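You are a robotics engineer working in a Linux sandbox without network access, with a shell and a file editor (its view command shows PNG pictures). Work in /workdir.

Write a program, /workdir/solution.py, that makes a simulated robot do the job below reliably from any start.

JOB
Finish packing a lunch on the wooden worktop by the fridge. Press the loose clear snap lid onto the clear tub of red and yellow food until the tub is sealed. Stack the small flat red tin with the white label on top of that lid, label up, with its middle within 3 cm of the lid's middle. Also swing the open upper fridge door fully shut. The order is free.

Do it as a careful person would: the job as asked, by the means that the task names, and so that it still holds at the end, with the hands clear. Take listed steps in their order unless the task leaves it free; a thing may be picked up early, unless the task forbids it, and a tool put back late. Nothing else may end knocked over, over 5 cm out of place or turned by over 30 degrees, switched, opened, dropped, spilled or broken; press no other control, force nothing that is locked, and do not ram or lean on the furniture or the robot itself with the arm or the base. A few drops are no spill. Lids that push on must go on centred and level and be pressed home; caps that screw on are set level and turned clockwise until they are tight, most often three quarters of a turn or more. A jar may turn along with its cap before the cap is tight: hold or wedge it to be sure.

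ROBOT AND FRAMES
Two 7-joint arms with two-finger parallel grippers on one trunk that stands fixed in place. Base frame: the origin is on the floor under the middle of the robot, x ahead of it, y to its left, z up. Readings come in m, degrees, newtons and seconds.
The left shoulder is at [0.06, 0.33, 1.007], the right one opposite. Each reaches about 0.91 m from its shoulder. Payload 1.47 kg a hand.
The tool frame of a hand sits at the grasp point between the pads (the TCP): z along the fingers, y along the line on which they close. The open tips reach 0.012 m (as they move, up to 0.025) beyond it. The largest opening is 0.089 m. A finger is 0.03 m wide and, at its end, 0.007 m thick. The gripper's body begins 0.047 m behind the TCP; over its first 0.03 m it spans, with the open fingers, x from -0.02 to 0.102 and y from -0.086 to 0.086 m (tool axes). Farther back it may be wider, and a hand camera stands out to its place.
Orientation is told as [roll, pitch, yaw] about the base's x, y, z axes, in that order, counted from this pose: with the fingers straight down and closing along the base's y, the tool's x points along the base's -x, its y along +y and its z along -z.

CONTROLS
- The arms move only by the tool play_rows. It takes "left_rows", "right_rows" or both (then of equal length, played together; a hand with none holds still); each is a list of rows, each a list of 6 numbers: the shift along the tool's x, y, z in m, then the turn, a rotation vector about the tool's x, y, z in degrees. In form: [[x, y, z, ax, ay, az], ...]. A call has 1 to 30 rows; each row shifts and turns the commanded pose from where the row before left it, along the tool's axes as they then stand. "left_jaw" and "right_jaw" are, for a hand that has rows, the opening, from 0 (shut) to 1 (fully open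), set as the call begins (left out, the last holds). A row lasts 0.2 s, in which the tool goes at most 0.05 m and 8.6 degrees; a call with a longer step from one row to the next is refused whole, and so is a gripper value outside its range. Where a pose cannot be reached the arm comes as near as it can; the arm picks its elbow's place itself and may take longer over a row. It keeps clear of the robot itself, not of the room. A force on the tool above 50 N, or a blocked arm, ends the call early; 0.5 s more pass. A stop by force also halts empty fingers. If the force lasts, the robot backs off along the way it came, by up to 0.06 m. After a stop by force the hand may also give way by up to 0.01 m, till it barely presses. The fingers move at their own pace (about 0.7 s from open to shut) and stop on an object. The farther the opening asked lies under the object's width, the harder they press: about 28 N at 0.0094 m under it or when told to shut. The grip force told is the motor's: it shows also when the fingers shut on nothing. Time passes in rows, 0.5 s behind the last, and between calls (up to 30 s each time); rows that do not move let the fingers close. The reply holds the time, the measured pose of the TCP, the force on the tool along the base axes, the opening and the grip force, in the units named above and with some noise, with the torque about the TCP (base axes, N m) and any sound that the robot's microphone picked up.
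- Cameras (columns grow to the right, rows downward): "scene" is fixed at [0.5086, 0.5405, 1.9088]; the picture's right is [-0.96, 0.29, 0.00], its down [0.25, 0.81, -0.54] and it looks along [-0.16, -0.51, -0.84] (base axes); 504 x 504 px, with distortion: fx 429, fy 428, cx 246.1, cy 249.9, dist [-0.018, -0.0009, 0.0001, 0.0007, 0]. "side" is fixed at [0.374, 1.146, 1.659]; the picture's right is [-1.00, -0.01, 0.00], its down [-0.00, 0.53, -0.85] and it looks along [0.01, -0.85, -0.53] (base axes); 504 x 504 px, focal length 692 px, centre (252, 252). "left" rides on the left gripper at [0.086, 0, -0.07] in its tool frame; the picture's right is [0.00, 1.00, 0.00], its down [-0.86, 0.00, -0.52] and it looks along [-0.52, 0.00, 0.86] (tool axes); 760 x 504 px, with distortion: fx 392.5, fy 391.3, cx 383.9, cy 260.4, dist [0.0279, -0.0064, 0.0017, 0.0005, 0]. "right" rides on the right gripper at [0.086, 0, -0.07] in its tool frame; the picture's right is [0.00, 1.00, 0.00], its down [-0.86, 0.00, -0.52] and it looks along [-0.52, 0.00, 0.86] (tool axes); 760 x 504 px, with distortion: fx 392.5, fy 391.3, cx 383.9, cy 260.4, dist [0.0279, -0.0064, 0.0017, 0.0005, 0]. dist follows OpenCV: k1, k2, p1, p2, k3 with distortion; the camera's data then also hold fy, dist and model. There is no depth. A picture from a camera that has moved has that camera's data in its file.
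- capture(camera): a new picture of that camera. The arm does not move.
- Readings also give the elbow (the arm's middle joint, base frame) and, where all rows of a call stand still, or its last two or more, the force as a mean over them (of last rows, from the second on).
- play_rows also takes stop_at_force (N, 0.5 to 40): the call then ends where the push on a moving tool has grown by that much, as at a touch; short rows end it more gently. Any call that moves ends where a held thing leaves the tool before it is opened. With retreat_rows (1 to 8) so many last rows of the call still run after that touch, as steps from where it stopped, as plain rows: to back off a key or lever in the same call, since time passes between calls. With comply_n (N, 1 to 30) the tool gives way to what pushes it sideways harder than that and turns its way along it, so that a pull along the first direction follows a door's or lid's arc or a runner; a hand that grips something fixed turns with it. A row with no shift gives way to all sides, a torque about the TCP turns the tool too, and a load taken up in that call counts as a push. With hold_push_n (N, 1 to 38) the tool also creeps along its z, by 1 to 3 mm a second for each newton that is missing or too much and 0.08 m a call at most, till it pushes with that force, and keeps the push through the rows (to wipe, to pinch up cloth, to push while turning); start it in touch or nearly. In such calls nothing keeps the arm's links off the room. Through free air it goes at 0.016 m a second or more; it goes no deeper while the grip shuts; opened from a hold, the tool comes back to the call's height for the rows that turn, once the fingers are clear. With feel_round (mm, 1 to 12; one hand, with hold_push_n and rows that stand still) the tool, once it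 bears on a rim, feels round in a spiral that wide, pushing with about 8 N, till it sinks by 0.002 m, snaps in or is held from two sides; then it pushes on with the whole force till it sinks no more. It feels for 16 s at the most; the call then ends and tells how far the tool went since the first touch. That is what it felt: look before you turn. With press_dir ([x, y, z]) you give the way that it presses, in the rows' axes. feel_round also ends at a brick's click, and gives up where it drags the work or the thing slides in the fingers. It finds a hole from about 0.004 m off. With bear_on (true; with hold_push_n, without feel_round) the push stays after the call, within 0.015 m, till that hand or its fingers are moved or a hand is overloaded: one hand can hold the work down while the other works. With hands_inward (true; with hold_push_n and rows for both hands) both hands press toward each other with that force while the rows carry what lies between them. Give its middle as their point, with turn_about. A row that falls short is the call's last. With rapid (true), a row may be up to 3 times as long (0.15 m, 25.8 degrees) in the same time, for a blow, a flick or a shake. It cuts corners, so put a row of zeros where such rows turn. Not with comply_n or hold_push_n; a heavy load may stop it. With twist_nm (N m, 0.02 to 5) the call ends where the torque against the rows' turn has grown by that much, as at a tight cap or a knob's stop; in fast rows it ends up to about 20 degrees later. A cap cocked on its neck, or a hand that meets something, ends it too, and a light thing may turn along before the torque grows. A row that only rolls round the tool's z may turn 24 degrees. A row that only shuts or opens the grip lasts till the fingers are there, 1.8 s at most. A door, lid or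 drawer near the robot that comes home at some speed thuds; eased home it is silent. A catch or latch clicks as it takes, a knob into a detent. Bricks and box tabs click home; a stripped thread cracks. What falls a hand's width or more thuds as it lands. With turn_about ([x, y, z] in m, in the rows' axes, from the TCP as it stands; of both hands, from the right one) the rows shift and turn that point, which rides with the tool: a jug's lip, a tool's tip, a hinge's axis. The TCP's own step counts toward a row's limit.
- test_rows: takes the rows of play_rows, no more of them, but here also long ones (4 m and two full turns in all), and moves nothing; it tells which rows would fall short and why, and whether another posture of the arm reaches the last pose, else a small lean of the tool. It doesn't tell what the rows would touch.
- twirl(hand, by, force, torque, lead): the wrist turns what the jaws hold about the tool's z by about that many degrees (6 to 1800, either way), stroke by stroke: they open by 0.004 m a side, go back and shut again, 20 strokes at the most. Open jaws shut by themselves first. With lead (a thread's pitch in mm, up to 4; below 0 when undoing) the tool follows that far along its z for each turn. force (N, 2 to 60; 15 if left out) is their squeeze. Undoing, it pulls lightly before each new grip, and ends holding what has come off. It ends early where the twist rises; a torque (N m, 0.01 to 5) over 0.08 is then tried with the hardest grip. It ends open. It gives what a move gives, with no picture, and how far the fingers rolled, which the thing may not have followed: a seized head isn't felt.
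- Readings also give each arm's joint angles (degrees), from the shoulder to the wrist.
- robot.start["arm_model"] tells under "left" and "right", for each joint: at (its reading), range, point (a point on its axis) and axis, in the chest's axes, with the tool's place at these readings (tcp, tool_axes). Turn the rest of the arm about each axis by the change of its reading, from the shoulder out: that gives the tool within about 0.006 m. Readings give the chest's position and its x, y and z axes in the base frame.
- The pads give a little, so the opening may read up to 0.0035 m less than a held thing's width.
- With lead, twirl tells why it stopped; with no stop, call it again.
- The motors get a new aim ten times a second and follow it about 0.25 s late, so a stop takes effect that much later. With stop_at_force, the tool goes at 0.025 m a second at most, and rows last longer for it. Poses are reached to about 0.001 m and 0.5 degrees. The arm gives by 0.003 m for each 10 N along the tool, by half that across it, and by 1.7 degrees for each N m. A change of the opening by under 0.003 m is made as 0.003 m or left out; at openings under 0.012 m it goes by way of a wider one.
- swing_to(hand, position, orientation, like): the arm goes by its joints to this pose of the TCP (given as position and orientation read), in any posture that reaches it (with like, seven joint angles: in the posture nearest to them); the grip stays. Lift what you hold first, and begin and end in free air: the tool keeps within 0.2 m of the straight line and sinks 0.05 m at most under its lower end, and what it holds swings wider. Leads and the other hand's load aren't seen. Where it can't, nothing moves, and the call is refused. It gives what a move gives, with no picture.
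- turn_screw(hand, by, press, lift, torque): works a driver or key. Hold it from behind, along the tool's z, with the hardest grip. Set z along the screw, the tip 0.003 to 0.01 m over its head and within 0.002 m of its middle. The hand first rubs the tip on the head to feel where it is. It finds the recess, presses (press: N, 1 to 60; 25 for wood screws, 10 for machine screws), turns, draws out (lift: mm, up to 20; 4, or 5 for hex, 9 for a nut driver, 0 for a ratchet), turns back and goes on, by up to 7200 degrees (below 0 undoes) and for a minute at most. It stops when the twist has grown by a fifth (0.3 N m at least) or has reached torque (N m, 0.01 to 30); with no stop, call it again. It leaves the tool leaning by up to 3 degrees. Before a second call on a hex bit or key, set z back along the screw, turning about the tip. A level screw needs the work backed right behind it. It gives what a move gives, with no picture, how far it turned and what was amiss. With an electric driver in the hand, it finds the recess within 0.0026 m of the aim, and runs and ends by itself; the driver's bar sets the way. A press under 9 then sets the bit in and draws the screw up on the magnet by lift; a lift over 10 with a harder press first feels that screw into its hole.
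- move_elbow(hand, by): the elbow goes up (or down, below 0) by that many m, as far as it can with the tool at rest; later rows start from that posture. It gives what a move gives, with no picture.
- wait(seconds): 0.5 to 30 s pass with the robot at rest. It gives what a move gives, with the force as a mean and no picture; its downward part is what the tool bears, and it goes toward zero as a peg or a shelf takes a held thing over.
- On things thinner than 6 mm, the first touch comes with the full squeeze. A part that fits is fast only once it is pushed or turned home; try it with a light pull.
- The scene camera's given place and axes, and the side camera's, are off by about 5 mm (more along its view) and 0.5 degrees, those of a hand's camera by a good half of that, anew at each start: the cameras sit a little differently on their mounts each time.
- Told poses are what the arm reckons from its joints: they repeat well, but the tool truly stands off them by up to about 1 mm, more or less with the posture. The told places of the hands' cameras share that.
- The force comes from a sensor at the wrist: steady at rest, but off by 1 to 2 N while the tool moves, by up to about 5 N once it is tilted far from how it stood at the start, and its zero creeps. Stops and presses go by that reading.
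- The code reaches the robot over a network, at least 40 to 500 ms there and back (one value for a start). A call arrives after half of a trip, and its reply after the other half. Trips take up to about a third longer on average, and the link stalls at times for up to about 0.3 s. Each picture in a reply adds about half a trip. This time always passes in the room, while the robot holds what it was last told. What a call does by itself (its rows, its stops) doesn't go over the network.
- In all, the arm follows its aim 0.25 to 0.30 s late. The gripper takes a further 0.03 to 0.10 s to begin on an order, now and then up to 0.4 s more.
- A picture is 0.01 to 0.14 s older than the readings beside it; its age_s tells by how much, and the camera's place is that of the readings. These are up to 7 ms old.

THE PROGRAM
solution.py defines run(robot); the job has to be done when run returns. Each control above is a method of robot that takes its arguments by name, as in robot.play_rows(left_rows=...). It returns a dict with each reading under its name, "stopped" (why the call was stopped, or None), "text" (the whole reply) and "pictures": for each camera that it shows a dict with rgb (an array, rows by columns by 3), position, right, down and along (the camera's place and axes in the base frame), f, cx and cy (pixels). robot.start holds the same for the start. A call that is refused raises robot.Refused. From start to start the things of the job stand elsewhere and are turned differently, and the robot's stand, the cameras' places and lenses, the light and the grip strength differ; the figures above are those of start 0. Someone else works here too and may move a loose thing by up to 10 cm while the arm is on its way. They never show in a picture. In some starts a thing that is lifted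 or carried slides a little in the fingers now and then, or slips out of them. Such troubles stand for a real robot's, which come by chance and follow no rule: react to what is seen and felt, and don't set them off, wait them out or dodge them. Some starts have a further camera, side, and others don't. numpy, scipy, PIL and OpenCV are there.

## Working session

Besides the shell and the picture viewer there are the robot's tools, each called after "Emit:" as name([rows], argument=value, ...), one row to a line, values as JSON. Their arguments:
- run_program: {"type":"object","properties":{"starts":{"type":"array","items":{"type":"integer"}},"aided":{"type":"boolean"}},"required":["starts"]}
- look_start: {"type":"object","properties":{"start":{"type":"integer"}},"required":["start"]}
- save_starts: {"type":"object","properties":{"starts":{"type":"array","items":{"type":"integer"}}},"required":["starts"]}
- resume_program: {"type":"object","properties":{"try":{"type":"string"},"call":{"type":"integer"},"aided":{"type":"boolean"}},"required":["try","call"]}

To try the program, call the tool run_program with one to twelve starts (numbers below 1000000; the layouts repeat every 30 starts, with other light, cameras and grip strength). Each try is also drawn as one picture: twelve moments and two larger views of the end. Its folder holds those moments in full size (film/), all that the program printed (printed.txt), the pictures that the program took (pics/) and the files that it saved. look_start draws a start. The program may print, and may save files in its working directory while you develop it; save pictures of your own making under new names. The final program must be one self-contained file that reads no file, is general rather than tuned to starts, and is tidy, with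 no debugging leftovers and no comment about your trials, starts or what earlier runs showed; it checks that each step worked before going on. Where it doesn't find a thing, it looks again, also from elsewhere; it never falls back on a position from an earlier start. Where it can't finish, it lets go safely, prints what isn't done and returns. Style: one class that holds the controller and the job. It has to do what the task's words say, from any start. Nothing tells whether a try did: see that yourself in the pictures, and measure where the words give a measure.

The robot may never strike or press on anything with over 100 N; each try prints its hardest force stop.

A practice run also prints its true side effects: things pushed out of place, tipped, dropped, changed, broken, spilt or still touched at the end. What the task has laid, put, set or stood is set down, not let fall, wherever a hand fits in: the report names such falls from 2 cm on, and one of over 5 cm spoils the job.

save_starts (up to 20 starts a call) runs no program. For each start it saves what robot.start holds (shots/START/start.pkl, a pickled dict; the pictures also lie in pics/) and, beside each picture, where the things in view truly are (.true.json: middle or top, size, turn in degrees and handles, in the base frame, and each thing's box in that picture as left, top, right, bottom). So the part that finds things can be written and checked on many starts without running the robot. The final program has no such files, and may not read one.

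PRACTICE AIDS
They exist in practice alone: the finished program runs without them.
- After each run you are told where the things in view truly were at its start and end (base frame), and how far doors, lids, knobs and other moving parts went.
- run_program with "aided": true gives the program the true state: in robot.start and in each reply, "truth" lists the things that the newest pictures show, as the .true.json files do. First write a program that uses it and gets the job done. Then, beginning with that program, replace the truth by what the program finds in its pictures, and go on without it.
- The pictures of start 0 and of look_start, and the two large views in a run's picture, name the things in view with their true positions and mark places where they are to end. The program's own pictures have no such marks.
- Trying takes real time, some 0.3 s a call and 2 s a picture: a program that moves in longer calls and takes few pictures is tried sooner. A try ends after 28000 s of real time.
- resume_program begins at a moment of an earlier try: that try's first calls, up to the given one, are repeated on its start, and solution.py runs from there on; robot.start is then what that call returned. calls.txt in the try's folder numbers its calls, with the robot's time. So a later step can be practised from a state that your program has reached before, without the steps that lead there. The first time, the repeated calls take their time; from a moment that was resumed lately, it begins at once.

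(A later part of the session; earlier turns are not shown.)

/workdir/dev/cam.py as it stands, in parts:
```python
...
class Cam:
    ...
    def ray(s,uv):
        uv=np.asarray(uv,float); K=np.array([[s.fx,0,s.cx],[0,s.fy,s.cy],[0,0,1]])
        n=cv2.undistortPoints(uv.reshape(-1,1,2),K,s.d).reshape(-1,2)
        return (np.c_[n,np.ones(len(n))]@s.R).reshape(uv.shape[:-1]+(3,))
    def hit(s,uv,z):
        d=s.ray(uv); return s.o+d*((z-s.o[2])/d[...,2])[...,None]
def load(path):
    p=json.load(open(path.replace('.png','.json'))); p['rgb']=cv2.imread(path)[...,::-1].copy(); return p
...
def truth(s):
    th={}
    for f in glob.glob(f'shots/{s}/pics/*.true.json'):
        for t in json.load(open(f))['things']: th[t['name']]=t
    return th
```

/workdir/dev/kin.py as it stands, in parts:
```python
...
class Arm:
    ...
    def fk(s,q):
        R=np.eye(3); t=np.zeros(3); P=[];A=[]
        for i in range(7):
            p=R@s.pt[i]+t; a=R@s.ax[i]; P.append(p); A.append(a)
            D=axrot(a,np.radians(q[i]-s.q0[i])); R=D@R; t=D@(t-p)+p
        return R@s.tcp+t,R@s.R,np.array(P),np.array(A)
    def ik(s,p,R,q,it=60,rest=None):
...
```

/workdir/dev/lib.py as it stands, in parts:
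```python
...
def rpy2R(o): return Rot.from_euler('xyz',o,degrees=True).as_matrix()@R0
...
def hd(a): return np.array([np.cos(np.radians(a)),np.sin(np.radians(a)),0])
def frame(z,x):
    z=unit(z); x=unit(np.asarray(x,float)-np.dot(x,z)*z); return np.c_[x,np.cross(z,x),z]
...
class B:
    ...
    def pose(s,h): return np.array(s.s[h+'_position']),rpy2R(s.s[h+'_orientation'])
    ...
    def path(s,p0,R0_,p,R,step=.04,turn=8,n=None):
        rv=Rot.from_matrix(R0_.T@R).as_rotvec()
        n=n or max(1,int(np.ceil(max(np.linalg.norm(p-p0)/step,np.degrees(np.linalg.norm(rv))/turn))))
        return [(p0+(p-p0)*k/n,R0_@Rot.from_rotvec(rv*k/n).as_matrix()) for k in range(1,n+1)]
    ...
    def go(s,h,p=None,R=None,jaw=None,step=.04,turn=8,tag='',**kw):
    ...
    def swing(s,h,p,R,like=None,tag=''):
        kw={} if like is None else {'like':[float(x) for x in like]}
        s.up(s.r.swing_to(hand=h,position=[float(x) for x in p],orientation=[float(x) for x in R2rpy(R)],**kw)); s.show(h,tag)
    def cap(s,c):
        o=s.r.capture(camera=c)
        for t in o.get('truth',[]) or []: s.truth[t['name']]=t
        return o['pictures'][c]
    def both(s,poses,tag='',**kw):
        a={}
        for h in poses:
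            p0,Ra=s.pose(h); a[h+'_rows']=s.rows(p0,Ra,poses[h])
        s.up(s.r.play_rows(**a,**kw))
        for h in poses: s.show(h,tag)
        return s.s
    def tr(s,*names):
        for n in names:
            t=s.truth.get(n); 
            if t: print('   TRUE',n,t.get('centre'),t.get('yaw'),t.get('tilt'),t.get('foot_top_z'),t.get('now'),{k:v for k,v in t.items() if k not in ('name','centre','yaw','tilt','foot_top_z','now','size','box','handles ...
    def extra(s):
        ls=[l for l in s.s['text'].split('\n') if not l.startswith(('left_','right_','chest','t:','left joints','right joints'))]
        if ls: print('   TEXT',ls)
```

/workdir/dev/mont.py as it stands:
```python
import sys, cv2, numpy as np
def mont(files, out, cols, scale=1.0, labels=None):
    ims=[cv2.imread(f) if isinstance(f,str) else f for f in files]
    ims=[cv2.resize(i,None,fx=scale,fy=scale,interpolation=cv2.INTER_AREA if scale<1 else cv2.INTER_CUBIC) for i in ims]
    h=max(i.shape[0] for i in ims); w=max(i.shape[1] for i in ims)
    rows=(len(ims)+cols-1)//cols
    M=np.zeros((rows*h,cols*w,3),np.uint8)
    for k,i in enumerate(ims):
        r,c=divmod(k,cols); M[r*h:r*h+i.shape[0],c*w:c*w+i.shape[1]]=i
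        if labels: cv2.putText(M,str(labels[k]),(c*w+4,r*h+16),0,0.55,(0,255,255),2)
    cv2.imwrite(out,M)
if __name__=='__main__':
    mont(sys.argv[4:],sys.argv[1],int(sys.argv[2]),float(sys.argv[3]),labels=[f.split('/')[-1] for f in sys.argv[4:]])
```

Emit:
run_program(starts=[0], aided=true)

```text
start 0: the program crashed; ended at 5 s after 7 calls; force stops 0; side effects: tea cupboard door is still touched; picture: runs/005_start0/film.png
truly, at the start (base frame, m): fridge door middle [0.669, -0.622, 1.262], turned to 35.0 degrees (shut 0.0, open 112.0); food tub middle [0.486, 0.165, 0.927], turned -132.0 degrees; tea tin middle [0.55, 0.073, 0.913], turned 70.0 degrees; lid middle [0.332, 0.332, 0.905], turned 45.0 degrees; caddy lid middle [0.732, 0.152, 0.968], turned 45.0 degrees; bin bag roll middle [0.605, 0.293, 0.922], turned 135.0 degrees
truly, at the end (base frame, m): fridge door middle [0.669, -0.622, 1.262], turned to 35.0 degrees (shut 0.0, open 112.0); food tub middle [0.486, 0.165, 0.927], turned -132.0 degrees; tea tin middle [0.55, 0.073, 0.913], turned 70.0 degrees; lid middle [0.332, 0.332, 0.905], turned 45.0 degrees; caddy lid middle [0.732, 0.152, 0.968], turned 45.0 degrees; bin bag roll middle [0.605, 0.293, 0.922], turned 135.0 degrees
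truly, parts that move: fridge door turns from 0 (shut) to 112 (open) degrees: 35 at the start, 35 to 35 on the way, 35 at the end
ik [-70.2686  -6.0623  -6.9025  77.241   15.0724 108.7251  92.7207] 5.305437045093134e-05
 t 1.4 right p [ 0.2095 -0.6997  1.2504] uv -0.3466 -0.6429 o [-0.1, -15.0, 15.0] F [0.0, 0.1, 0.8] T [-0.01, 0.04, -0.01] op 0.0888 0.1 q [-61.3, -6.4, -14.9, 77.3, 14.2, 108.5, 93.5] el [0.057, -0.3521, 1.3041]   {}
 t 3.1 right p [ 0.2286 -0.7172  1.2454] uv -0.3455 -0.6688 o [2.7, -23.4, 28.8] F [-0.1, -0.3, 0.1] T [0.04, 0.0, 0.01] op 0.0 18.7 q [-63.9, 6.1, -19.0, 64.7, 25.9, 118.8, 78.4] el [0.0801, -0.4099, 1.293] STOP stopped in row 4 (right hand): the arm was blocked; the commanded pose is now the measured one {}
 t 4.8 right p [ 0.3428 -0.733   1.2319] uv -0.2759 -0.7607 o [3.4, -33.8, 45.7] F [0.1, -0.1, 0.5] T [-0.03, 0.04, 0.02] op 0.0 18.7 q [-69.8, 37.7, -9.9, 22.6, 46.2, 134.3, 83.5] el [0.127, -0.54, 1.2071] STOP stopped in row 5 (right hand): the arm was blocked; the commanded pose is now the measured one {}
Traceback (most recent call last):
  File "solution.py", line 103, in run
    b.both({'right':poses},stop_at_force=2,tag='touch'); b.extra(); b.cap('right'); b.tr('fridge door')
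    ~~~~~~^^^^^^^^^^^^^^^^^^^^^^^^^^^^^^^^^^^^^^^^^^^^^
  File "solution.py", line 80, in both
    s.up(s.r.play_rows(**a,**kw))
         ~~~~~~~~~~~~~^^^^^^^^^^
Refused: row 1 steps farther than a row can; nothing moved
```

```bash
cd /workdir; cat > dev/e4.py <<'E'
def run(robot):
    b=B(robot); arms={h:Arm(robot.start,h) for h in ('left','right')}
    np.set_printoptions(precision=4,suppress=True,linewidth=200)
    def sw(h,p,R,seed,tag=''):
        q,e=arms[h].ik(np.array(p),R,seed,rest=np.array(seed,float),it=200); print('ik',q,e); b.swing(h,p,R,q,tag)
    def look(az,pitch):
        return frame(hd(az)*np.cos(np.radians(pitch))-Z*np.sin(np.radians(pitch)),Z)
    b.go('right',[.22,-.55,1.05])
    b.go('left',[.36,0.03,1.30])
    sw('left',[.26,-.10,1.35],look(-95,-15),[40,0,0,90,0,140,0]); b.cap('left')
    b.go('left',[.20,-.08,1.35],look(-125,-15)); b.cap('left')
    b.go('left',[.3,-.15,1.45],look(-100,-15)); b.cap('left')
    b.go('left',[.3,-.15,1.35],look(-50,-10)); b.cap('left')
    b.go('left',[.4,0.1,1.35],look(-15,-10)); b.cap('left')
    b.go('left',[.5,0.45,1.35],look(45,-10)); b.cap('left')
    b.go('left',[.2,0.75,1.35],look(120,-10)); b.cap('left')
    for n,t in b.truth.items(): print({k:v for k,v in t.items() if k!='box'})
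E
cat dev/kin.py dev/lib.py dev/e4.py > solution.py
```

```text
(no output)
```

Emit:
run_program(starts=[0], aided=true)

```text
start 0: the program crashed; ended at 4 s after 3 calls; force stops 0; side effects: none; picture: runs/006_start0/film.png
truly, at the start (base frame, m): fridge door middle [0.669, -0.622, 1.262], turned to 35.0 degrees (shut 0.0, open 112.0); food tub middle [0.486, 0.165, 0.927], turned -132.0 degrees; tea tin middle [0.55, 0.073, 0.913], turned 70.0 degrees; lid middle [0.332, 0.332, 0.905], turned 45.0 degrees; caddy lid middle [0.732, 0.152, 0.968], turned 45.0 degrees; bin bag roll middle [0.605, 0.293, 0.922], turned 135.0 degrees
truly, at the end (base frame, m): fridge door middle [0.669, -0.622, 1.262], turned to 35.0 degrees (shut 0.0, open 112.0); food tub middle [0.486, 0.165, 0.927], turned -132.0 degrees; tea tin middle [0.55, 0.073, 0.913], turned 70.0 degrees; lid middle [0.332, 0.332, 0.905], turned 45.0 degrees
truly, parts that move: fridge door turns from 0 (shut) to 112 (open) degrees: 35 at the start, 35 to 35 on the way, 35 at the end
 t 2.0 right p [ 0.2199 -0.5497  1.0499] uv -0.2332 -0.5442 o [-0.1, 0.0, 0.0] F [-0.1, 0.0, 0.1] T [0.0, -0.03, 0.01] op 0.0888 0.0 q [-53.7, -41.3, -0.1, 138.4, -0.1, 82.9, 126.2] el [-0.0309, -0.2059, 1.2621]   {}
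 t 3.4 left p [0.36   0.0301 1.3003] uv 0.2758 -0.2333 o [-0.1, 0.0, 0.0] F [0.1, 0.2, -0.1] T [-0.03, 0.02, 0.0] op 0.0888 0.0 q [40.9, 13.8, 6.5, 39.4, -1.9, 126.9, -134.1] el [0.147, 0.2471, 1.2791]   {}
ik [  21.1708  -35.9168   18.5776  131.6736  121.5081   63.3953 -106.0296] 0.0004685803871043271
Traceback (most recent call last):
  File "solution.py", line 99, in run
    sw('left',[.26,-.10,1.35],look(-95,-15),[40,0,0,90,0,140,0]); b.cap('left')
    ~~^^^^^^^^^^^^^^^^^^^^^^^^^^^^^^^^^^^^^^^^^^^^^^^^^^^^^^^^^^
  File "solution.py", line 94, in sw
    q,e=arms[h].ik(np.array(p),R,seed,rest=np.array(seed,float),it=200); print('ik',q,e); b.swing(h,p,R,q,tag)
                                                                                          ~~~~~~~^^^^^^^^^^^^^
  File "solution.py", line 71, in swing
    s.up(s.r.swing_to(hand=h,position=[float(x) for x in p],orientation=[float(x) for x in R2rpy(R)],**kw)); s.show(h,tag)
         ~~~~~~~~~~~~^^^^^^^^^^^^^^^^^^^^^^^^^^^^^^^^^^^^^^^^^^^^^^^^^^^^^^^^^^^^^^^^^^^^^^^^^^^^^^^^^^^^^
Refused: it found no way there; nothing moved
```

```bash
cd /workdir; cat > dev/e4.py <<'E'
def run(robot):
    b=B(robot); arms={h:Arm(robot.start,h) for h in ('left','right')}
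    np.set_printoptions(precision=4,suppress=True,linewidth=200)
    b.go('right',[.22,-.55,1.05])
    b.go('left',[.36,0.1,1.25],rpy2R([0,0,45]))
    b.go('left',[.50,0.3,1.35],rpy2R([0,-65,20])); b.cap('left')
    b.go('left',[.45,0.45,1.35],rpy2R([0,-65,70])); b.cap('left')
    b.go('left',[.30,0.1,1.25],rpy2R([0,0,120]))
    b.go('left',[.30,0.1,1.25],rpy2R([0,0,250]))
    b.go('left',[.28,-.12,1.35],rpy2R([0,-65,260])); b.cap('left')
    b.go('left',[.14,-.16,1.40],rpy2R([0,-65,245])); b.cap('left')
    b.go('left',[.34,-.12,1.35],rpy2R([0,-60,290])); b.cap('left')
    for n,t in b.truth.items(): print({k:v for k,v in t.items() if k!='box'})
E
cat dev/kin.py dev/lib.py dev/e4.py > solution.py
```

```text
(no output)
```

Emit:
run_program(starts=[0], aided=true)

```text
start 0: the program ran to its end; ended at 22 s after 14 calls; force stops 0; side effects: none; picture: runs/007_start0/film.png
truly, at the start (base frame, m): fridge door middle [0.669, -0.622, 1.262], turned to 35.0 degrees (shut 0.0, open 112.0); food tub middle [0.486, 0.165, 0.927], turned -132.0 degrees; tea tin middle [0.55, 0.073, 0.913], turned 70.0 degrees; lid middle [0.332, 0.332, 0.905], turned 45.0 degrees; caddy lid middle [0.732, 0.152, 0.968], turned 45.0 degrees; bin bag roll middle [0.605, 0.293, 0.922], turned 135.0 degrees
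truly, at the end (base frame, m): fridge door middle [0.669, -0.622, 1.262], turned to 35.0 degrees (shut 0.0, open 112.0); food tub middle [0.486, 0.165, 0.927], turned -132.0 degrees; tea tin middle [0.55, 0.073, 0.913], turned 70.0 degrees; lid middle [0.332, 0.332, 0.905], turned 45.0 degrees
truly, parts that move: fridge door turns from 0 (shut) to 112 (open) degrees: 35 at the start, 35 to 35 on the way, 35 at the end
.01] op 0.0888 0.1 q [34.0, -9.0, 2.9, 78.6, 0.6, 110.1, -97.8] el [0.064, 0.324, 1.305]   {}
 t 6.2 left p [0.5014 0.2983 1.3509] uv 0.5655 -0.1436 o [0.4, -64.9, 19.2] F [-0.9, -0.1, -2.3] T [0.11, -0.36, -0.02] op 0.0888 0.1 q [29.6, -35.0, -7.0, 114.2, -52.8, 54.9, -125.4] el [-0.046, 0.398, 1.2769]   {}
 t 8.4 left p [0.4494 0.4495 1.3502] uv 0.6356 0.0001 o [-0.6, -64.9, 70.7] F [-0.3, 0.2, -1.3] T [0.15, -0.08, -0.03] op 0.0888 0.1 q [11.2, -23.6, 3.4, 102.2, -63.0, 90.1, -102.3] el [-0.0078, 0.3399, 1.2961]   {}
 t 11.5 left p [0.2997 0.1018 1.2481] uv 0.2839 -0.1399 o [-0.1, -0.4, 119.9] F [-0.1, 0.0, 0.0] T [0.0, 0.0, 0.0] op 0.0888 0.1 q [14.1, -18.9, 20.5, 86.6, 6.7, 111.5, -24.2] el [0.0088, 0.3238, 1.2999]   {}
 t 15.7 left p [0.3    0.1    1.2501] uv 0.2828 -0.1414 o [0.1, -0.2, -109.8] F [0.0, 0.2, 0.1] T [-0.02, -0.01, 0.0] op 0.0888 0.0 q [-11.7, -23.8, 35.5, 85.7, 14.9, 113.3, 97.6] el [-0.011, 0.284, 1.2919]   {}
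 t 18.2 left p [ 0.2798 -0.1204  1.3495] uv 0.1127 -0.2830 o [-0.8, -65.0, -99.3] F [-1.3, -0.6, -1.4] T [-0.13, -0.05, 0.17] op 0.0888 0.1 q [-4.7, -25.0, 33.5, 99.7, 75.0, 78.3, 108.8] el [-0.022, 0.2938, 1.2909]   {}
 t 19.8 left p [ 0.1399 -0.1595  1.3993] uv -0.0139 -0.2117 o [0.7, -64.8, -115.6] F [-0.9, -0.7, -1.1] T [-0.08, 0.0, 0.09] op 0.0888 0.1 q [2.5, -25.1, 37.4, 90.1, 76.0, 83.2, 115.1] el [-0.028, 0.3019, 1.29]   {}
 t 21.9 left p [ 0.3398 -0.1207  1.3509] uv 0.1549 -0.3256 o [0.0, -60.0, -70.3] F [-1.5, -0.4, -1.3] T [-0.13, -0.18, 0.21] op 0.0888 0.1 q [-16.9, -33.8, 43.4, 99.4, 65.4, 61.2, 131.8] el [-0.0552, 0.2569, 1.2721]   {}
{'name': 'fridge door', 'centre': [0.669, -0.622, 1.262], 'handles': [[0.405, -0.658, 0.924]], 'moves': 'turns', 'axis': [0.0, 0.0, 1.0], 'pivot': [0.952, -0.683, 1.265], 'now': 35.0, 'shut_open': [0.0, 112.0]}
{'name': 'food tub', 'centre': [0.486, 0.165, 0.927], 'size': [0.171, 0.118, 0.053], 'yaw': -132.0, 'tilt': 0, 'foot_top_z': [0.9, 0.953]}
{'name': 'tea tin', 'centre': [0.55, 0.073, 0.913], 'size': [0.066, 0.046, 0.026], 'yaw': 70.0, 'tilt': 0, 'foot_top_z': [0.9, 0.926]}
{'name': 'lid', 'centre': [0.332, 0.332, 0.905], 'size': [0.183, 0.126, 0.01], 'yaw': 45.0, 'tilt': 0, 'foot_top_z': [0.9, 0.909]}
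{'name': 'caddy lid', 'centre': [0.732, 0.152, 0.968], 'size': [0.128, 0.128, 0.012], 'yaw': 45.0, 'tilt': 0, 'foot_top_z': [0.962, 0.974]}
{'name': 'bin bag roll', 'centre': [0.605, 0.293, 0.922], 'size': [0.16, 0.05, 0.045], 'yaw': 135.0, 'tilt': 0, 'foot_top_z': [0.9, 0.945]}
```

```bash
cd /workdir; P=runs/007_start0/pics; ls $P; python3 dev/mont.py v/a.png 2 1.0 $(ls $P/*.png | grep -v 000_)
```

```text
000_left.json
000_left.png
000_right.json
000_right.png
000_scene.json
000_scene.png
000_side.json
000_side.png
005_left.json
005_left.png
007_left.json
007_left.png
013_left.json
013_left.png
015_left.json
015_left.png
017_left.json
017_left.png
```

View /workdir/v/a.png

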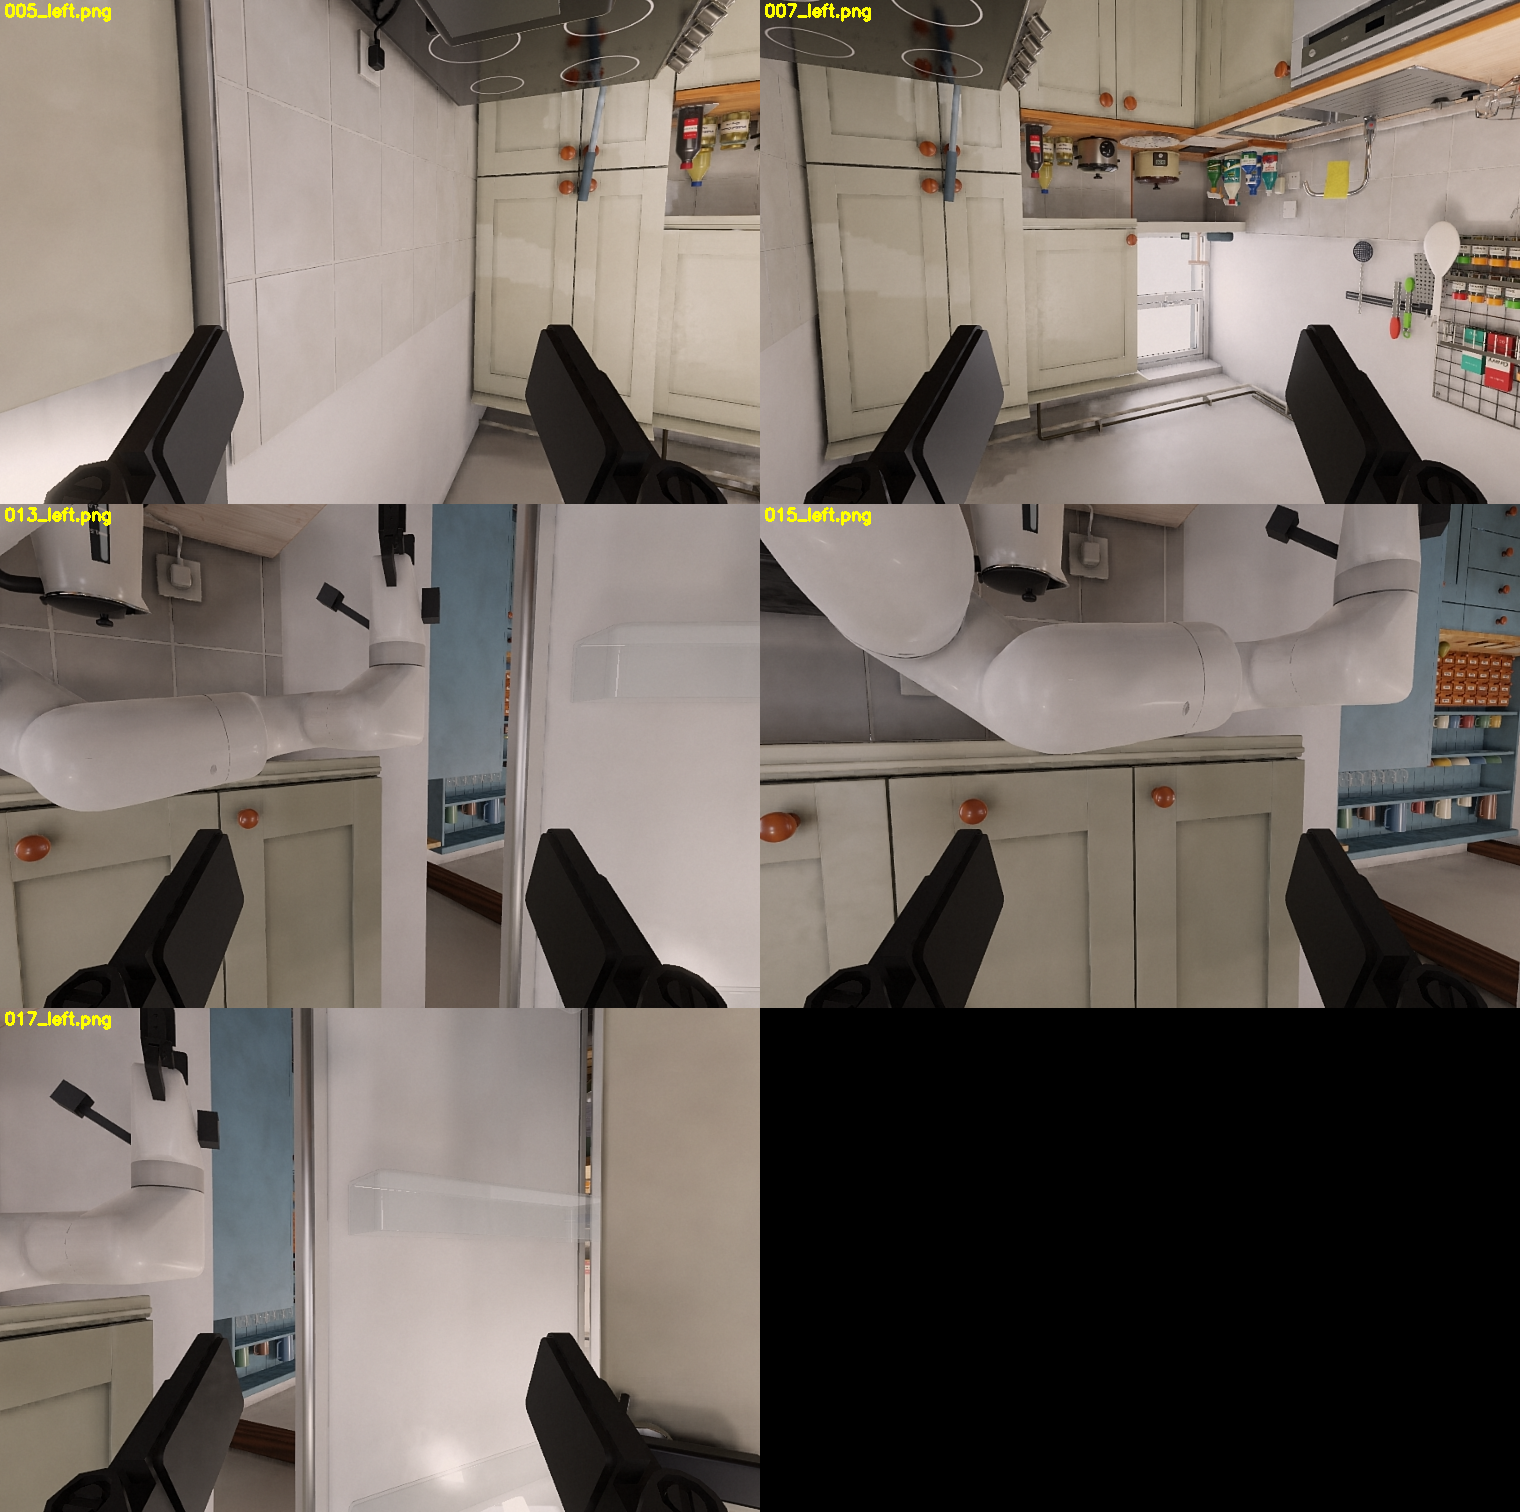

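```bash
cd /workdir; cat >> dev/cam.py <<'E'
def tri(obs):
    A=np.zeros((3,3)); b=np.zeros(3); rs=[]
    for f,px in obs:
        c=Cam(load(f)); d=c.ray(np.array(px,float)); d/=np.linalg.norm(d); M=np.eye(3)-np.outer(d,d); A+=M; b+=M@c.o; rs.append((M,c.o))
    p=np.linalg.solve(A,b); return p,[float(np.linalg.norm(M@(p-o)).round(4)) for M,o in rs]
E
python3 -c "
import sys; sys.path.insert(0,'dev')
from cam import *
np.set_printoptions(precision=3,suppress=True,linewidth=150)
P='runs/007_start0/pics/%03d_left.png'
def T(n,obs):
    p,r=tri(obs); print(n,p,'uv %.3f %.3f'%(p@U,p@V),r)
T('knob',[(P%13,(248,315)),(P%15,(403,293))])
T('knob2',[(P%13,(33,344)),(P%15,(212,307))])
T('corner',[(P%13,(381,254)),(P%15,(543,232)),(P%17,(152,288))])
T('kettle top',[(P%13,(105,118)),(P%15,(270,93))])
T('counter back corner',[(P%13,(277,53)),(P%15,(418,23))])
T('shelf top corner',[(P%13,(572,197)),(P%17,(350,226))])
T('panel top',[(P%5,(165,360)),(P%5,(165,360)),(P%7,(0,0))])
S='shots/%d/pics/000_%s.png'
T('door bottom corner',[(S%(0,'right'),(430,157)),(S%(0,'side'),(254,224))])
T('handle top',[(S%(0,'right'),(394,364)),('runs/004_start0/pics/005_right.png',(493,167))])
T('back counter corner',[(S%(0,'scene'),(260,92)),(S%(6,'scene'),(270,70))])
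for px in [(260,92),(400,215),(500,268)]:
    p=Cam(load(S%(0,'scene'))).hit(px,.9); print(p,p@U,p@V)
"
python3 -c "
import cv2
a=cv2.imread('shots/0/pics/000_right.png'); b=cv2.imread('shots/6/pics/000_right.png'); c=cv2.imread('shots/0/pics/000_left.png'); d=cv2.imread('shots/11/pics/000_right.png')
import numpy as np
cv2.imwrite('v/a.png',np.vstack([np.hstack([a,b]),np.hstack([c,d])]))"
```

```text
knob [-0.054 -0.645  1.471] uv -0.494 -0.418 [0.0013, 0.0013]
knob2 [-0.265 -0.459  1.474] uv -0.512 -0.137 [0.0018, 0.0018]
corner [ 0.137 -0.9    1.381] uv -0.540 -0.734 [0.0038, 0.0024, 0.0031]
kettle top [-0.292 -0.627  1.135] uv -0.650 -0.236 [0.0009, 0.0009]
counter back corner [-0.18  -1.06   0.864] uv -0.877 -0.623 [0.0038, 0.0038]
shelf top corner [ 0.447 -0.567  1.274] uv -0.085 -0.716 [0.0022, 0.0022]
panel top [0.354 0.289 1.301] uv 0.455 -0.046 [0.0213, 0.0213, 0.0426]
door bottom corner [ 0.381 -0.591  0.675] uv -0.148 -0.687 [0.002, 0.002]
handle top [ 0.408 -0.656  1.094] uv -0.176 -0.753 [0.0004, 0.0004]
back counter corner [ 0.239 -0.176  1.302] uv 0.045 -0.294 [0.0262, 0.0262]
[ 0.07  -0.711  0.9  ] -0.45323136704103356 -0.5521810541082874
[-0.149 -0.055  0.9  ] -0.1442004919762435 0.06646421961002107
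[-0.325  0.188  0.9  ] -0.09647009124642593 0.36252308510262093
```

View /workdir/v/a.png

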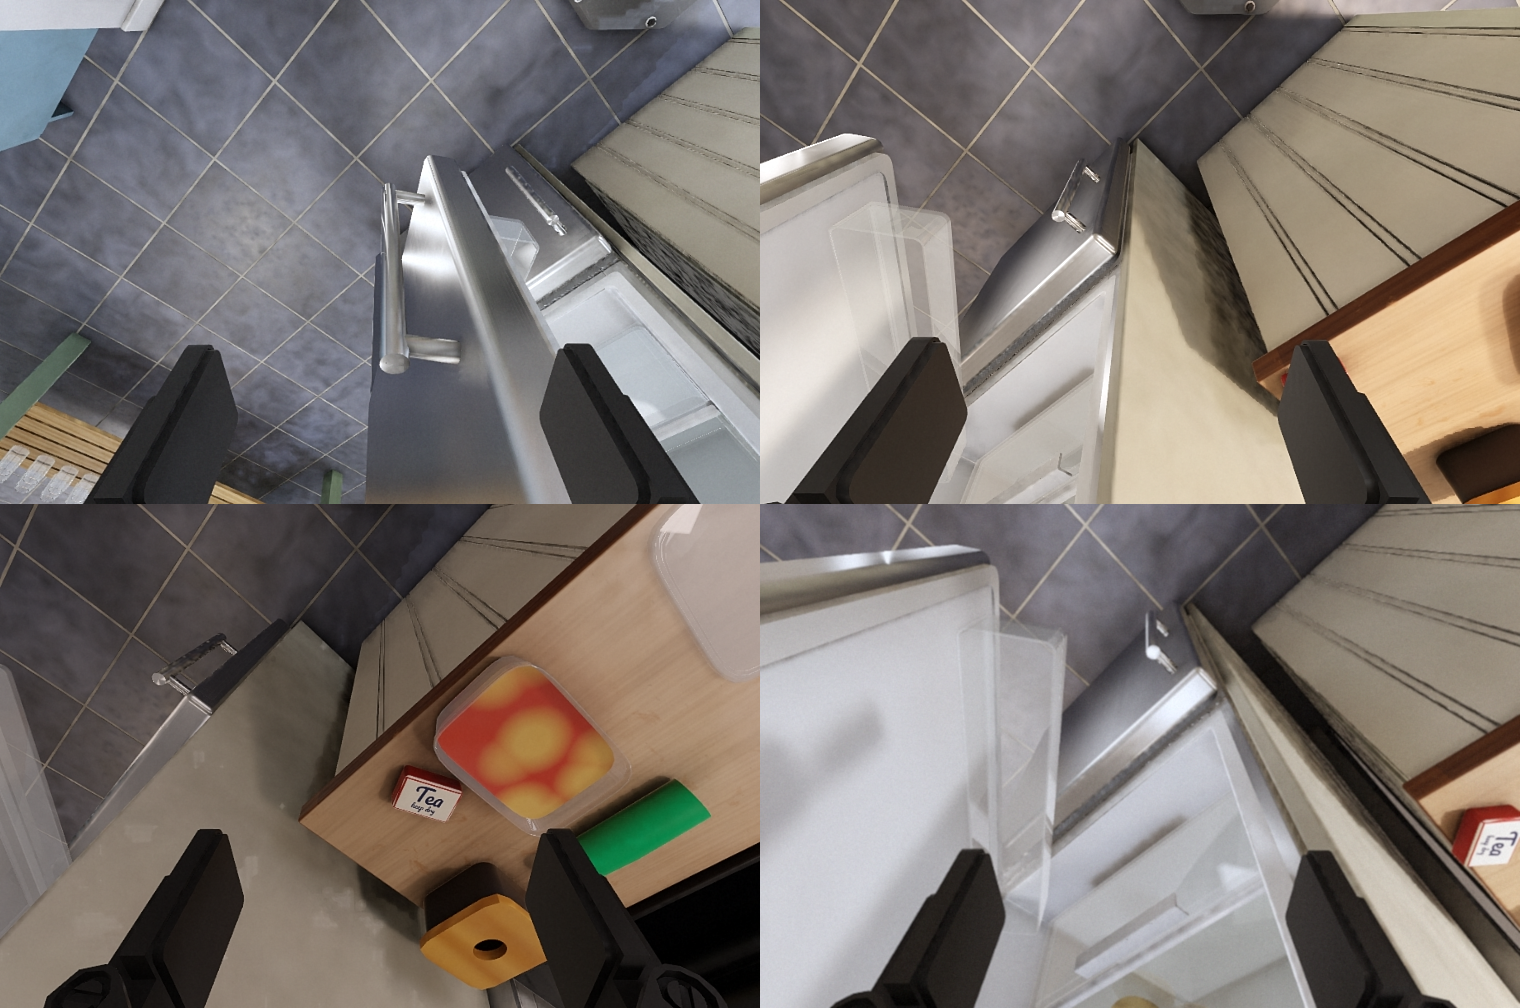

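```bash
cd /workdir; cat > dev/e3.py <<'E'
def run(robot):
    b=B(robot); arms={h:Arm(robot.start,h) for h in ('left','right')}
    np.set_printoptions(precision=4,suppress=True,linewidth=200)
    def sw(h,p,R,seed,tag=''):
        q,e=arms[h].ik(np.array(p),R,seed,rest=np.array(seed,float),it=200); print('ik',q,e); b.swing(h,p,R,q,tag)
    piv=np.array(b.truth['fridge door']['pivot']); piv[2]=0
    b.go('right',piv+.70*hd(135+44)+1.19*Z,rpy2R([0,0,20])); b.cap('right')
    b.go('right',piv+.64*hd(135+50)+1.19*Z,rpy2R([0,-10,45])); b.cap('right')
    def dp(ang,off=0.0):
        R=rpy2R([0,-42,45+ang*.6]); return piv+.49*hd(135+ang)+(0.0+off)*hd(225+ang)+1.17*Z-R[:,2]*.0246,R
    p,R=dp(46,.02)
    b.go('right',p,R,jaw=0); b.cap('right')
    poses=[dp(a,.02) for a in np.arange(45,30,-1)]
    b.both({'right':poses},stop_at_force=2,tag='touch'); b.extra(); b.cap('right'); b.tr('fridge door')
    for a0,a1 in [(33,25),(25,15),(15,6),(6,2),(2,0),(0,-1.5),(-1.5,-3)]:
        b.both({'right':[dp(a,.02) for a in np.linspace(a0,a1,10)[1:]]},stop_at_force=30,tag='push %g'%a1); b.extra(); b.cap('right'); b.tr('fridge door')
        if b.s['stopped']: break
    b.go('right',b.pose('right')[0]-.1*U); b.cap('right'); b.cap('scene'); b.cap('side'); b.tr('fridge door')
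    b.go('right',[.33,-.42,1.19],rpy2R([0,-15,30]),jaw=1); b.cap('right')
    b.go('right',[.3,-.2,1.15],rpy2R([0,-15,45])); b.cap('right')
E
cat dev/kin.py dev/lib.py dev/e3.py > solution.py
```

```text
(no output)
```

Emit:
run_program(starts=[0], aided=true)

```text
start 0: the program crashed; ended at 5 s after 7 calls; force stops 0; side effects: none; picture: runs/008_start0/film.png
truly, at the start (base frame, m): fridge door middle [0.669, -0.622, 1.262], turned to 35.0 degrees (shut 0.0, open 112.0); food tub middle [0.486, 0.165, 0.927], turned -132.0 degrees; tea tin middle [0.55, 0.073, 0.913], turned 70.0 degrees; lid middle [0.332, 0.332, 0.905], turned 45.0 degrees; caddy lid middle [0.732, 0.152, 0.968], turned 45.0 degrees; bin bag roll middle [0.605, 0.293, 0.922], turned 135.0 degrees
truly, at the end (base frame, m): fridge door middle [0.669, -0.622, 1.262], turned to 35.0 degrees (shut 0.0, open 112.0); food tub middle [0.486, 0.165, 0.927], turned -132.0 degrees; tea tin middle [0.55, 0.073, 0.913], turned 70.0 degrees; lid middle [0.332, 0.332, 0.905], turned 45.0 degrees; caddy lid middle [0.732, 0.152, 0.968], turned 45.0 degrees; bin bag roll middle [0.605, 0.293, 0.922], turned 135.0 degrees
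truly, parts that move: fridge door turns from 0 (shut) to 112 (open) degrees: 35 at the start, 35 to 35 on the way, 35 at the end
 t 1.3 right p [ 0.2527 -0.6705  1.1895] uv -0.2954 -0.6528 o [0.1, -0.1, 20.0] F [0.1, -0.2, 0.2] T [0.03, 0.01, 0.01] op 0.0888 0.1 q [-54.3, -12.1, -5.1, 92.7, -1.0, 99.4, 100.5] el [0.05, -0.3241, 1.3041]   {}
 t 3.0 right p [ 0.3145 -0.7392  1.1912] uv -0.3003 -0.7451 o [-0.2, -9.7, 45.0] F [0.0, 0.1, 0.5] T [-0.02, 0.01, 0.0] op 0.0888 0.1 q [-55.5, 9.3, -9.3, 68.2, 11.1, 105.4, 73.0] el [0.1089, -0.4161, 1.288]   {}
 t 4.7 right p [ 0.387  -0.7327  1.188 ] uv -0.2444 -0.7917 o [2.1, -26.2, 58.0] F [0.0, 0.2, 0.1] T [-0.05, 0.02, -0.01] op 0.0 18.6 q [-63.0, 39.8, -0.9, 23.5, 28.2, 129.5, 73.4] el [0.163, -0.534, 1.1981]   {}
Traceback (most recent call last):
  File "solution.py", line 103, in run
    b.both({'right':poses},stop_at_force=2,tag='touch'); b.extra(); b.cap('right'); b.tr('fridge door')
    ~~~~~~^^^^^^^^^^^^^^^^^^^^^^^^^^^^^^^^^^^^^^^^^^^^^
  File "solution.py", line 80, in both
    s.up(s.r.play_rows(**a,**kw))
         ~~~~~~~~~~~~~^^^^^^^^^^
Refused: row 1 steps farther than a row can; nothing moved
```

```bash
cd /workdir; python3 -c "
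import sys; sys.path.insert(0,'dev')
from cam import *; from kin import *; from lib import *
np.set_printoptions(precision=3,suppress=True,linewidth=170)
d=pickle.load(open('shots/0/start.pkl','rb'))
a=Arm(d,'right')
for piv in ([0.952,-0.683,0],[0.952,-0.754,0],[0.916,-0.648,0],[0.987,-0.719,0]):
  piv=np.array(piv); print(piv)
  q=np.array([-60,0,0,70,0,100,70.])
  for ang in [45,40,35,25,15,5,0]:
    R=rpy2R([0,-52,40+ang*.3]); p=piv+.52*hd(135+ang)+.01*hd(225+ang)+1.14*Z-R[:,2]*.0246
    q,e=a.ik(p,R,q); P=a.fk(q)[2]; f=lambda p:np.array([p@U,p@V,p[2]])
    print(ang,q.round(0),'%.4f'%e,'reach %.3f'%np.linalg.norm(P[4]-P[0]),f(P[3]),f(P[4]),f(p-.247*R[:,2]))
"
```

```text
[ 0.952 -0.683  0.   ]
45 [-68.  26.   1.  63.  48. 114.  70.] 0.0000 reach 0.610 [-0.26  -0.439  1.246] [-0.391 -0.754  1.327] [-0.396 -0.827  1.307]
40 [-66.  15.   0.  80.  47. 108.  69.] 0.0001 reach 0.571 [-0.235 -0.392  1.277] [-0.356 -0.718  1.329] [-0.364 -0.79   1.307]
35 [-64.   5.   1.  92.  48. 103.  70.] 0.0001 reach 0.535 [-0.215 -0.35   1.294] [-0.32  -0.684  1.328] [-0.329 -0.756  1.307]
25 [-59. -10.   5. 110.  51.  93.  75.] 0.0000 reach 0.473 [-0.187 -0.278  1.305] [-0.243 -0.625  1.323] [-0.252 -0.698  1.307]
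15 [-55. -20.  12. 120.  57.  83.  83.] 0.0000 reach 0.433 [-0.172 -0.229  1.3  ] [-0.161 -0.579  1.315] [-0.168 -0.655  1.307]
5 [-50. -22.  22. 122.  62.  70.  91.] 0.0000 reach 0.422 [-0.165 -0.211  1.296] [-0.075 -0.55   1.306] [-0.079 -0.626  1.307]
0 [-49. -21.  27. 121.  63.  63.  96.] 0.0000 reach 0.428 [-0.163 -0.216  1.297] [-0.031 -0.542  1.301] [-0.033 -0.617  1.307]
[ 0.952 -0.754  0.   ]
45 [-78.  59.  56.  17.   7. 123.  92.] 0.0152 reach 0.648 [-0.301 -0.523  1.131] [-0.453 -0.793  1.297] [-0.446 -0.877  1.307]
40 [-62.  67.  54.  -3.   6. 136.  97.] 0.0771 reach 0.632 [-0.233 -0.558  1.092] [-0.391 -0.812  1.275] [-0.414 -0.84   1.307]
35 [-48.  73.  52.  -3.   5. 151. 102.] 0.2545 reach 0.632 [-0.166 -0.567  1.062] [-0.259 -0.868  1.217] [-0.379 -0.807  1.307]
25 [-30.  77.  50.  -3.   3. 164. 110.] 0.4187 reach 0.632 [-0.078 -0.549  1.039] [-0.069 -0.873  1.174] [-0.303 -0.749  1.307]
15 [-15.  80.  45.  -3.  -1. 168. 117.] 0.5201 reach 0.632 [-0.012 -0.513  1.022] [ 0.09  -0.825  1.148] [-0.218 -0.705  1.307]
5 [ -3.  82.  40.  -3.  -6. 167. 122.] 0.5838 reach 0.632 [ 0.033 -0.472  1.007] [ 0.205 -0.754  1.124] [-0.129 -0.676  1.307]
0 [  2.  83.  38.  -3.  -8. 165. 124.] 0.6039 reach 0.632 [ 0.047 -0.454  1.   ] [ 0.246 -0.72   1.115] [-0.083 -0.668  1.307]
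[ 0.916 -0.648  0.   ]
45 [-68.  15.  -2.  79.  46. 113.  65.] 0.0000 reach 0.574 [-0.242 -0.391  1.277] [-0.387 -0.706  1.332] [-0.397 -0.777  1.307]
40 [-66.   5.  -2.  92.  46. 108.  65.] 0.0001 reach 0.536 [-0.22  -0.347  1.295] [-0.354 -0.669  1.332] [-0.365 -0.74   1.307]
35 [-64.  -4.  -1. 103.  47. 104.  67.] 0.0000 reach 0.500 [-0.202 -0.305  1.303] [-0.319 -0.635  1.33 ] [-0.33  -0.706  1.307]
25 [-60. -19.   4. 118.  51.  95.  74.] 0.0000 reach 0.438 [-0.175 -0.231  1.301] [-0.243 -0.575  1.323] [-0.253 -0.648  1.307]
15 [-56. -30.  12. 127.  58.  86.  83.] 0.0000 reach 0.399 [-0.161 -0.179  1.287] [-0.162 -0.529  1.315] [-0.169 -0.604  1.307]
5 [-53. -33.  23. 129.  65.  74.  92.] 0.0000 reach 0.390 [-0.154 -0.158  1.278] [-0.076 -0.5    1.305] [-0.079 -0.576  1.307]
0 [-52. -32.  30. 128.  68.  68.  96.] 0.0000 reach 0.397 [-0.15  -0.162  1.279] [-0.032 -0.492  1.301] [-0.034 -0.567  1.307]
[ 0.987 -0.719  0.   ]
45 [-68.  45.   5.  34.  49. 119.  80.] 0.0000 reach 0.646 [-0.283 -0.502  1.177] [-0.4   -0.802  1.317] [-0.397 -0.877  1.307]
40 [-66.  26.   3.  64.  48. 110.  74.] 0.0001 reach 0.608 [-0.251 -0.442  1.247] [-0.361 -0.766  1.324] [-0.365 -0.84   1.307]
35 [-63.  15.   3.  79.  48. 103.  73.] 0.0001 reach 0.572 [-0.229 -0.398  1.276] [-0.323 -0.733  1.325] [-0.33  -0.807  1.307]
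25 [-58.  -0.   6.  99.  51.  92.  76.] 0.0000 reach 0.511 [-0.198 -0.327  1.3  ] [-0.245 -0.674  1.321] [-0.253 -0.749  1.307]
15 [-53. -10.  11. 111.  55.  81.  83.] 0.0000 reach 0.469 [-0.181 -0.279  1.305] [-0.162 -0.629  1.314] [-0.169 -0.705  1.307]
5 [-48. -12.  19. 114.  58.  68.  91.] 0.0002 reach 0.456 [-0.173 -0.263  1.304] [-0.076 -0.6    1.306] [-0.079 -0.676  1.307]
0 [-45. -11.  24. 113.  58.  61.  96.] 0.0000 reach 0.460 [-0.17  -0.269  1.304] [-0.032 -0.592  1.301] [-0.034 -0.668  1.307]
```

```bash
cd /workdir; python3 - <<'E'
import re
s=open('dev/e3.py').read()
s=s.replace("rpy2R([0,-42,45+ang*.6]); return piv+.49*hd(135+ang)+(0.0+off)*hd(225+ang)+1.17*Z","rpy2R([0,-48,40]); return piv+.535*hd(135+ang)+(0.0+off)*hd(225+ang)+1.14*Z")
s=s.replace("dp(46,.02)","dp(42,.02)").replace("np.arange(45,30,-1)","np.arange(41,30,-1)").replace("piv+.64*hd(135+50)+1.19*Z,rpy2R([0,-10,45])","piv+.63*hd(135+46)+1.17*Z,rpy2R([0,-20,35])")
open('dev/e3.py','w').write(s)
E
cat dev/kin.py dev/lib.py dev/e3.py > solution.py
```

```text
(no output)
```

Emit:
run_program(starts=[0], aided=true)

```text
start 0: the program ran to its end; ended at 35 s after 28 calls; force stops 1, the hardest at 53 N; side effects: none; picture: runs/009_start0/film.png
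truly, at the start (base frame, m): fridge door middle [0.669, -0.622, 1.262], turned to 35.0 degrees (shut 0.0, open 112.0); food tub middle [0.486, 0.165, 0.927], turned -132.0 degrees; tea tin middle [0.55, 0.073, 0.913], turned 70.0 degrees; lid middle [0.332, 0.332, 0.905], turned 45.0 degrees; caddy lid middle [0.732, 0.152, 0.968], turned 45.0 degrees; bin bag roll middle [0.605, 0.293, 0.922], turned 135.0 degrees
truly, at the end (base frame, m): fridge door middle [0.755, -0.471, 1.262], turned to 0.0 degrees (shut 0.0, open 112.0); food tub middle [0.486, 0.165, 0.927], turned -132.0 degrees; tea tin middle [0.55, 0.073, 0.913], turned 70.0 degrees; lid middle [0.332, 0.332, 0.905], turned 45.0 degrees; caddy lid middle [0.732, 0.152, 0.968], turned 45.0 degrees; bin bag roll middle [0.605, 0.293, 0.922], turned 135.0 degrees
truly, parts that move: fridge door turns from 0 (shut) to 112 (open) degrees: 35 at the start, 0 to 35 on the way, 0 at the end
, -47.8, 40.2] F [0.4, -0.6, 0.0] T [0.02, 0.04, 0.05] op 0.0 18.9 q [-43.9, -24.5, 3.7, 122.7, 50.0, 77.6, 89.9] el [0.009, -0.2761, 1.295]   {}
   TRUE fridge door [0.71, -0.524, 1.262] None None None 13.8 {}
push 6 t 21.9 right p [ 0.5099 -0.3734  1.1567] uv 0.0965 -0.6246 o [0.3, -48.2, 39.8] F [-0.3, -0.6, 0.1] T [0.01, 0.07, 0.08] op 0.0 18.4 q [-39.7, -25.0, 12.2, 123.9, 53.8, 68.7, 96.9] el [0.0071, -0.2721, 1.294]   {}
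   TRUE fridge door [0.738, -0.488, 1.262] None None None 4.8 {}
push 2 t 24.6 right p [ 0.5328 -0.3453  1.1563] uv 0.1326 -0.6209 o [-0.1, -47.8, 40.1] F [0.6, -0.3, 0.3] T [0.0, 0.07, 0.07] op 0.0 18.5 q [-40.1, -23.5, 17.8, 122.5, 55.0, 64.8, 99.7] el [0.0159, -0.272, 1.296]   {'heard': 'click'}
   TEXT ['heard: click']
   TRUE fridge door [0.755, -0.471, 1.262] None None None 0.0 {}
push 0 t 27.2 right p [ 0.5384 -0.338   1.1569] uv 0.1417 -0.6197 o [0.1, -47.5, 39.9] F [-19.8, -9.6, -0.2] T [-0.09, 0.12, 0.28] op 0.0 18.3 q [-39.7, -22.8, 18.9, 121.7, 54.6, 63.8, 101.1] el [0.0191, -0.2741, 1.296]   {}
   TRUE fridge door [0.755, -0.471, 1.262] None None None -0.0 {}
push -1.5 t 28.8 right p [ 0.5384 -0.3384  1.1569] uv 0.1414 -0.6200 o [0.3, -47.5, 40.1] F [-7.1, -1.6, 1.0] T [-0.06, 0.07, 0.11] op 0.0003 1.0 q [-39.5, -22.6, 18.5, 121.5, 54.5, 64.2, 100.8] el [0.019, -0.2751, 1.2971] STOP stopped in row 3 (right hand): the force on the tool passed its limit at 53 N (the readings are from after the stop); the commanded pose is now the measured one {}
   TEXT ['stops so far: 1, the hardest at 53 N', 'stopped in row 3 (right hand): the force on the tool passed its limit at 53 N (the readings are from after the stop); the commanded pose is now the measured one']
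   TRUE fridge door [0.755, -0.471, 1.262] None None None -0.0 {}
 t 30.3 right p [ 0.4687 -0.4073  1.1554] uv 0.0434 -0.6194 o [0.2, -47.8, 39.6] F [0.2, -0.4, 0.3] T [0.01, 0.05, 0.06] op 0.0 0.1 q [-42.4, -28.5, 6.8, 126.3, 51.7, 74.8, 93.1] el [-0.0051, -0.2621, 1.289]   {}
   TRUE fridge door [0.755, -0.471, 1.262] None None None 0.0 {}
 t 32.5 right p [ 0.3304 -0.4209  1.1905] uv -0.0640 -0.5312 o [-0.1, -15.1, 30.0] F [0.4, -0.2, 0.2] T [0.01, 0.05, 0.03] op 0.0888 0.1 q [-50.6, -40.4, 10.6, 115.8, 21.4, 98.5, 112.1] el [-0.028, -0.2071, 1.2641]   {}
 t 34.6 right p [ 0.299  -0.1986  1.1502] uv 0.0710 -0.3519 o [0.0, -14.7, 45.0] F [0.6, -0.1, 0.1] T [0.01, 0.08, 0.03] op 0.0888 0.0 q [-39.1, -61.3, 25.1, 126.0, 36.9, 103.8, 121.5] el [-0.1079, -0.165, 1.189]   {}
```

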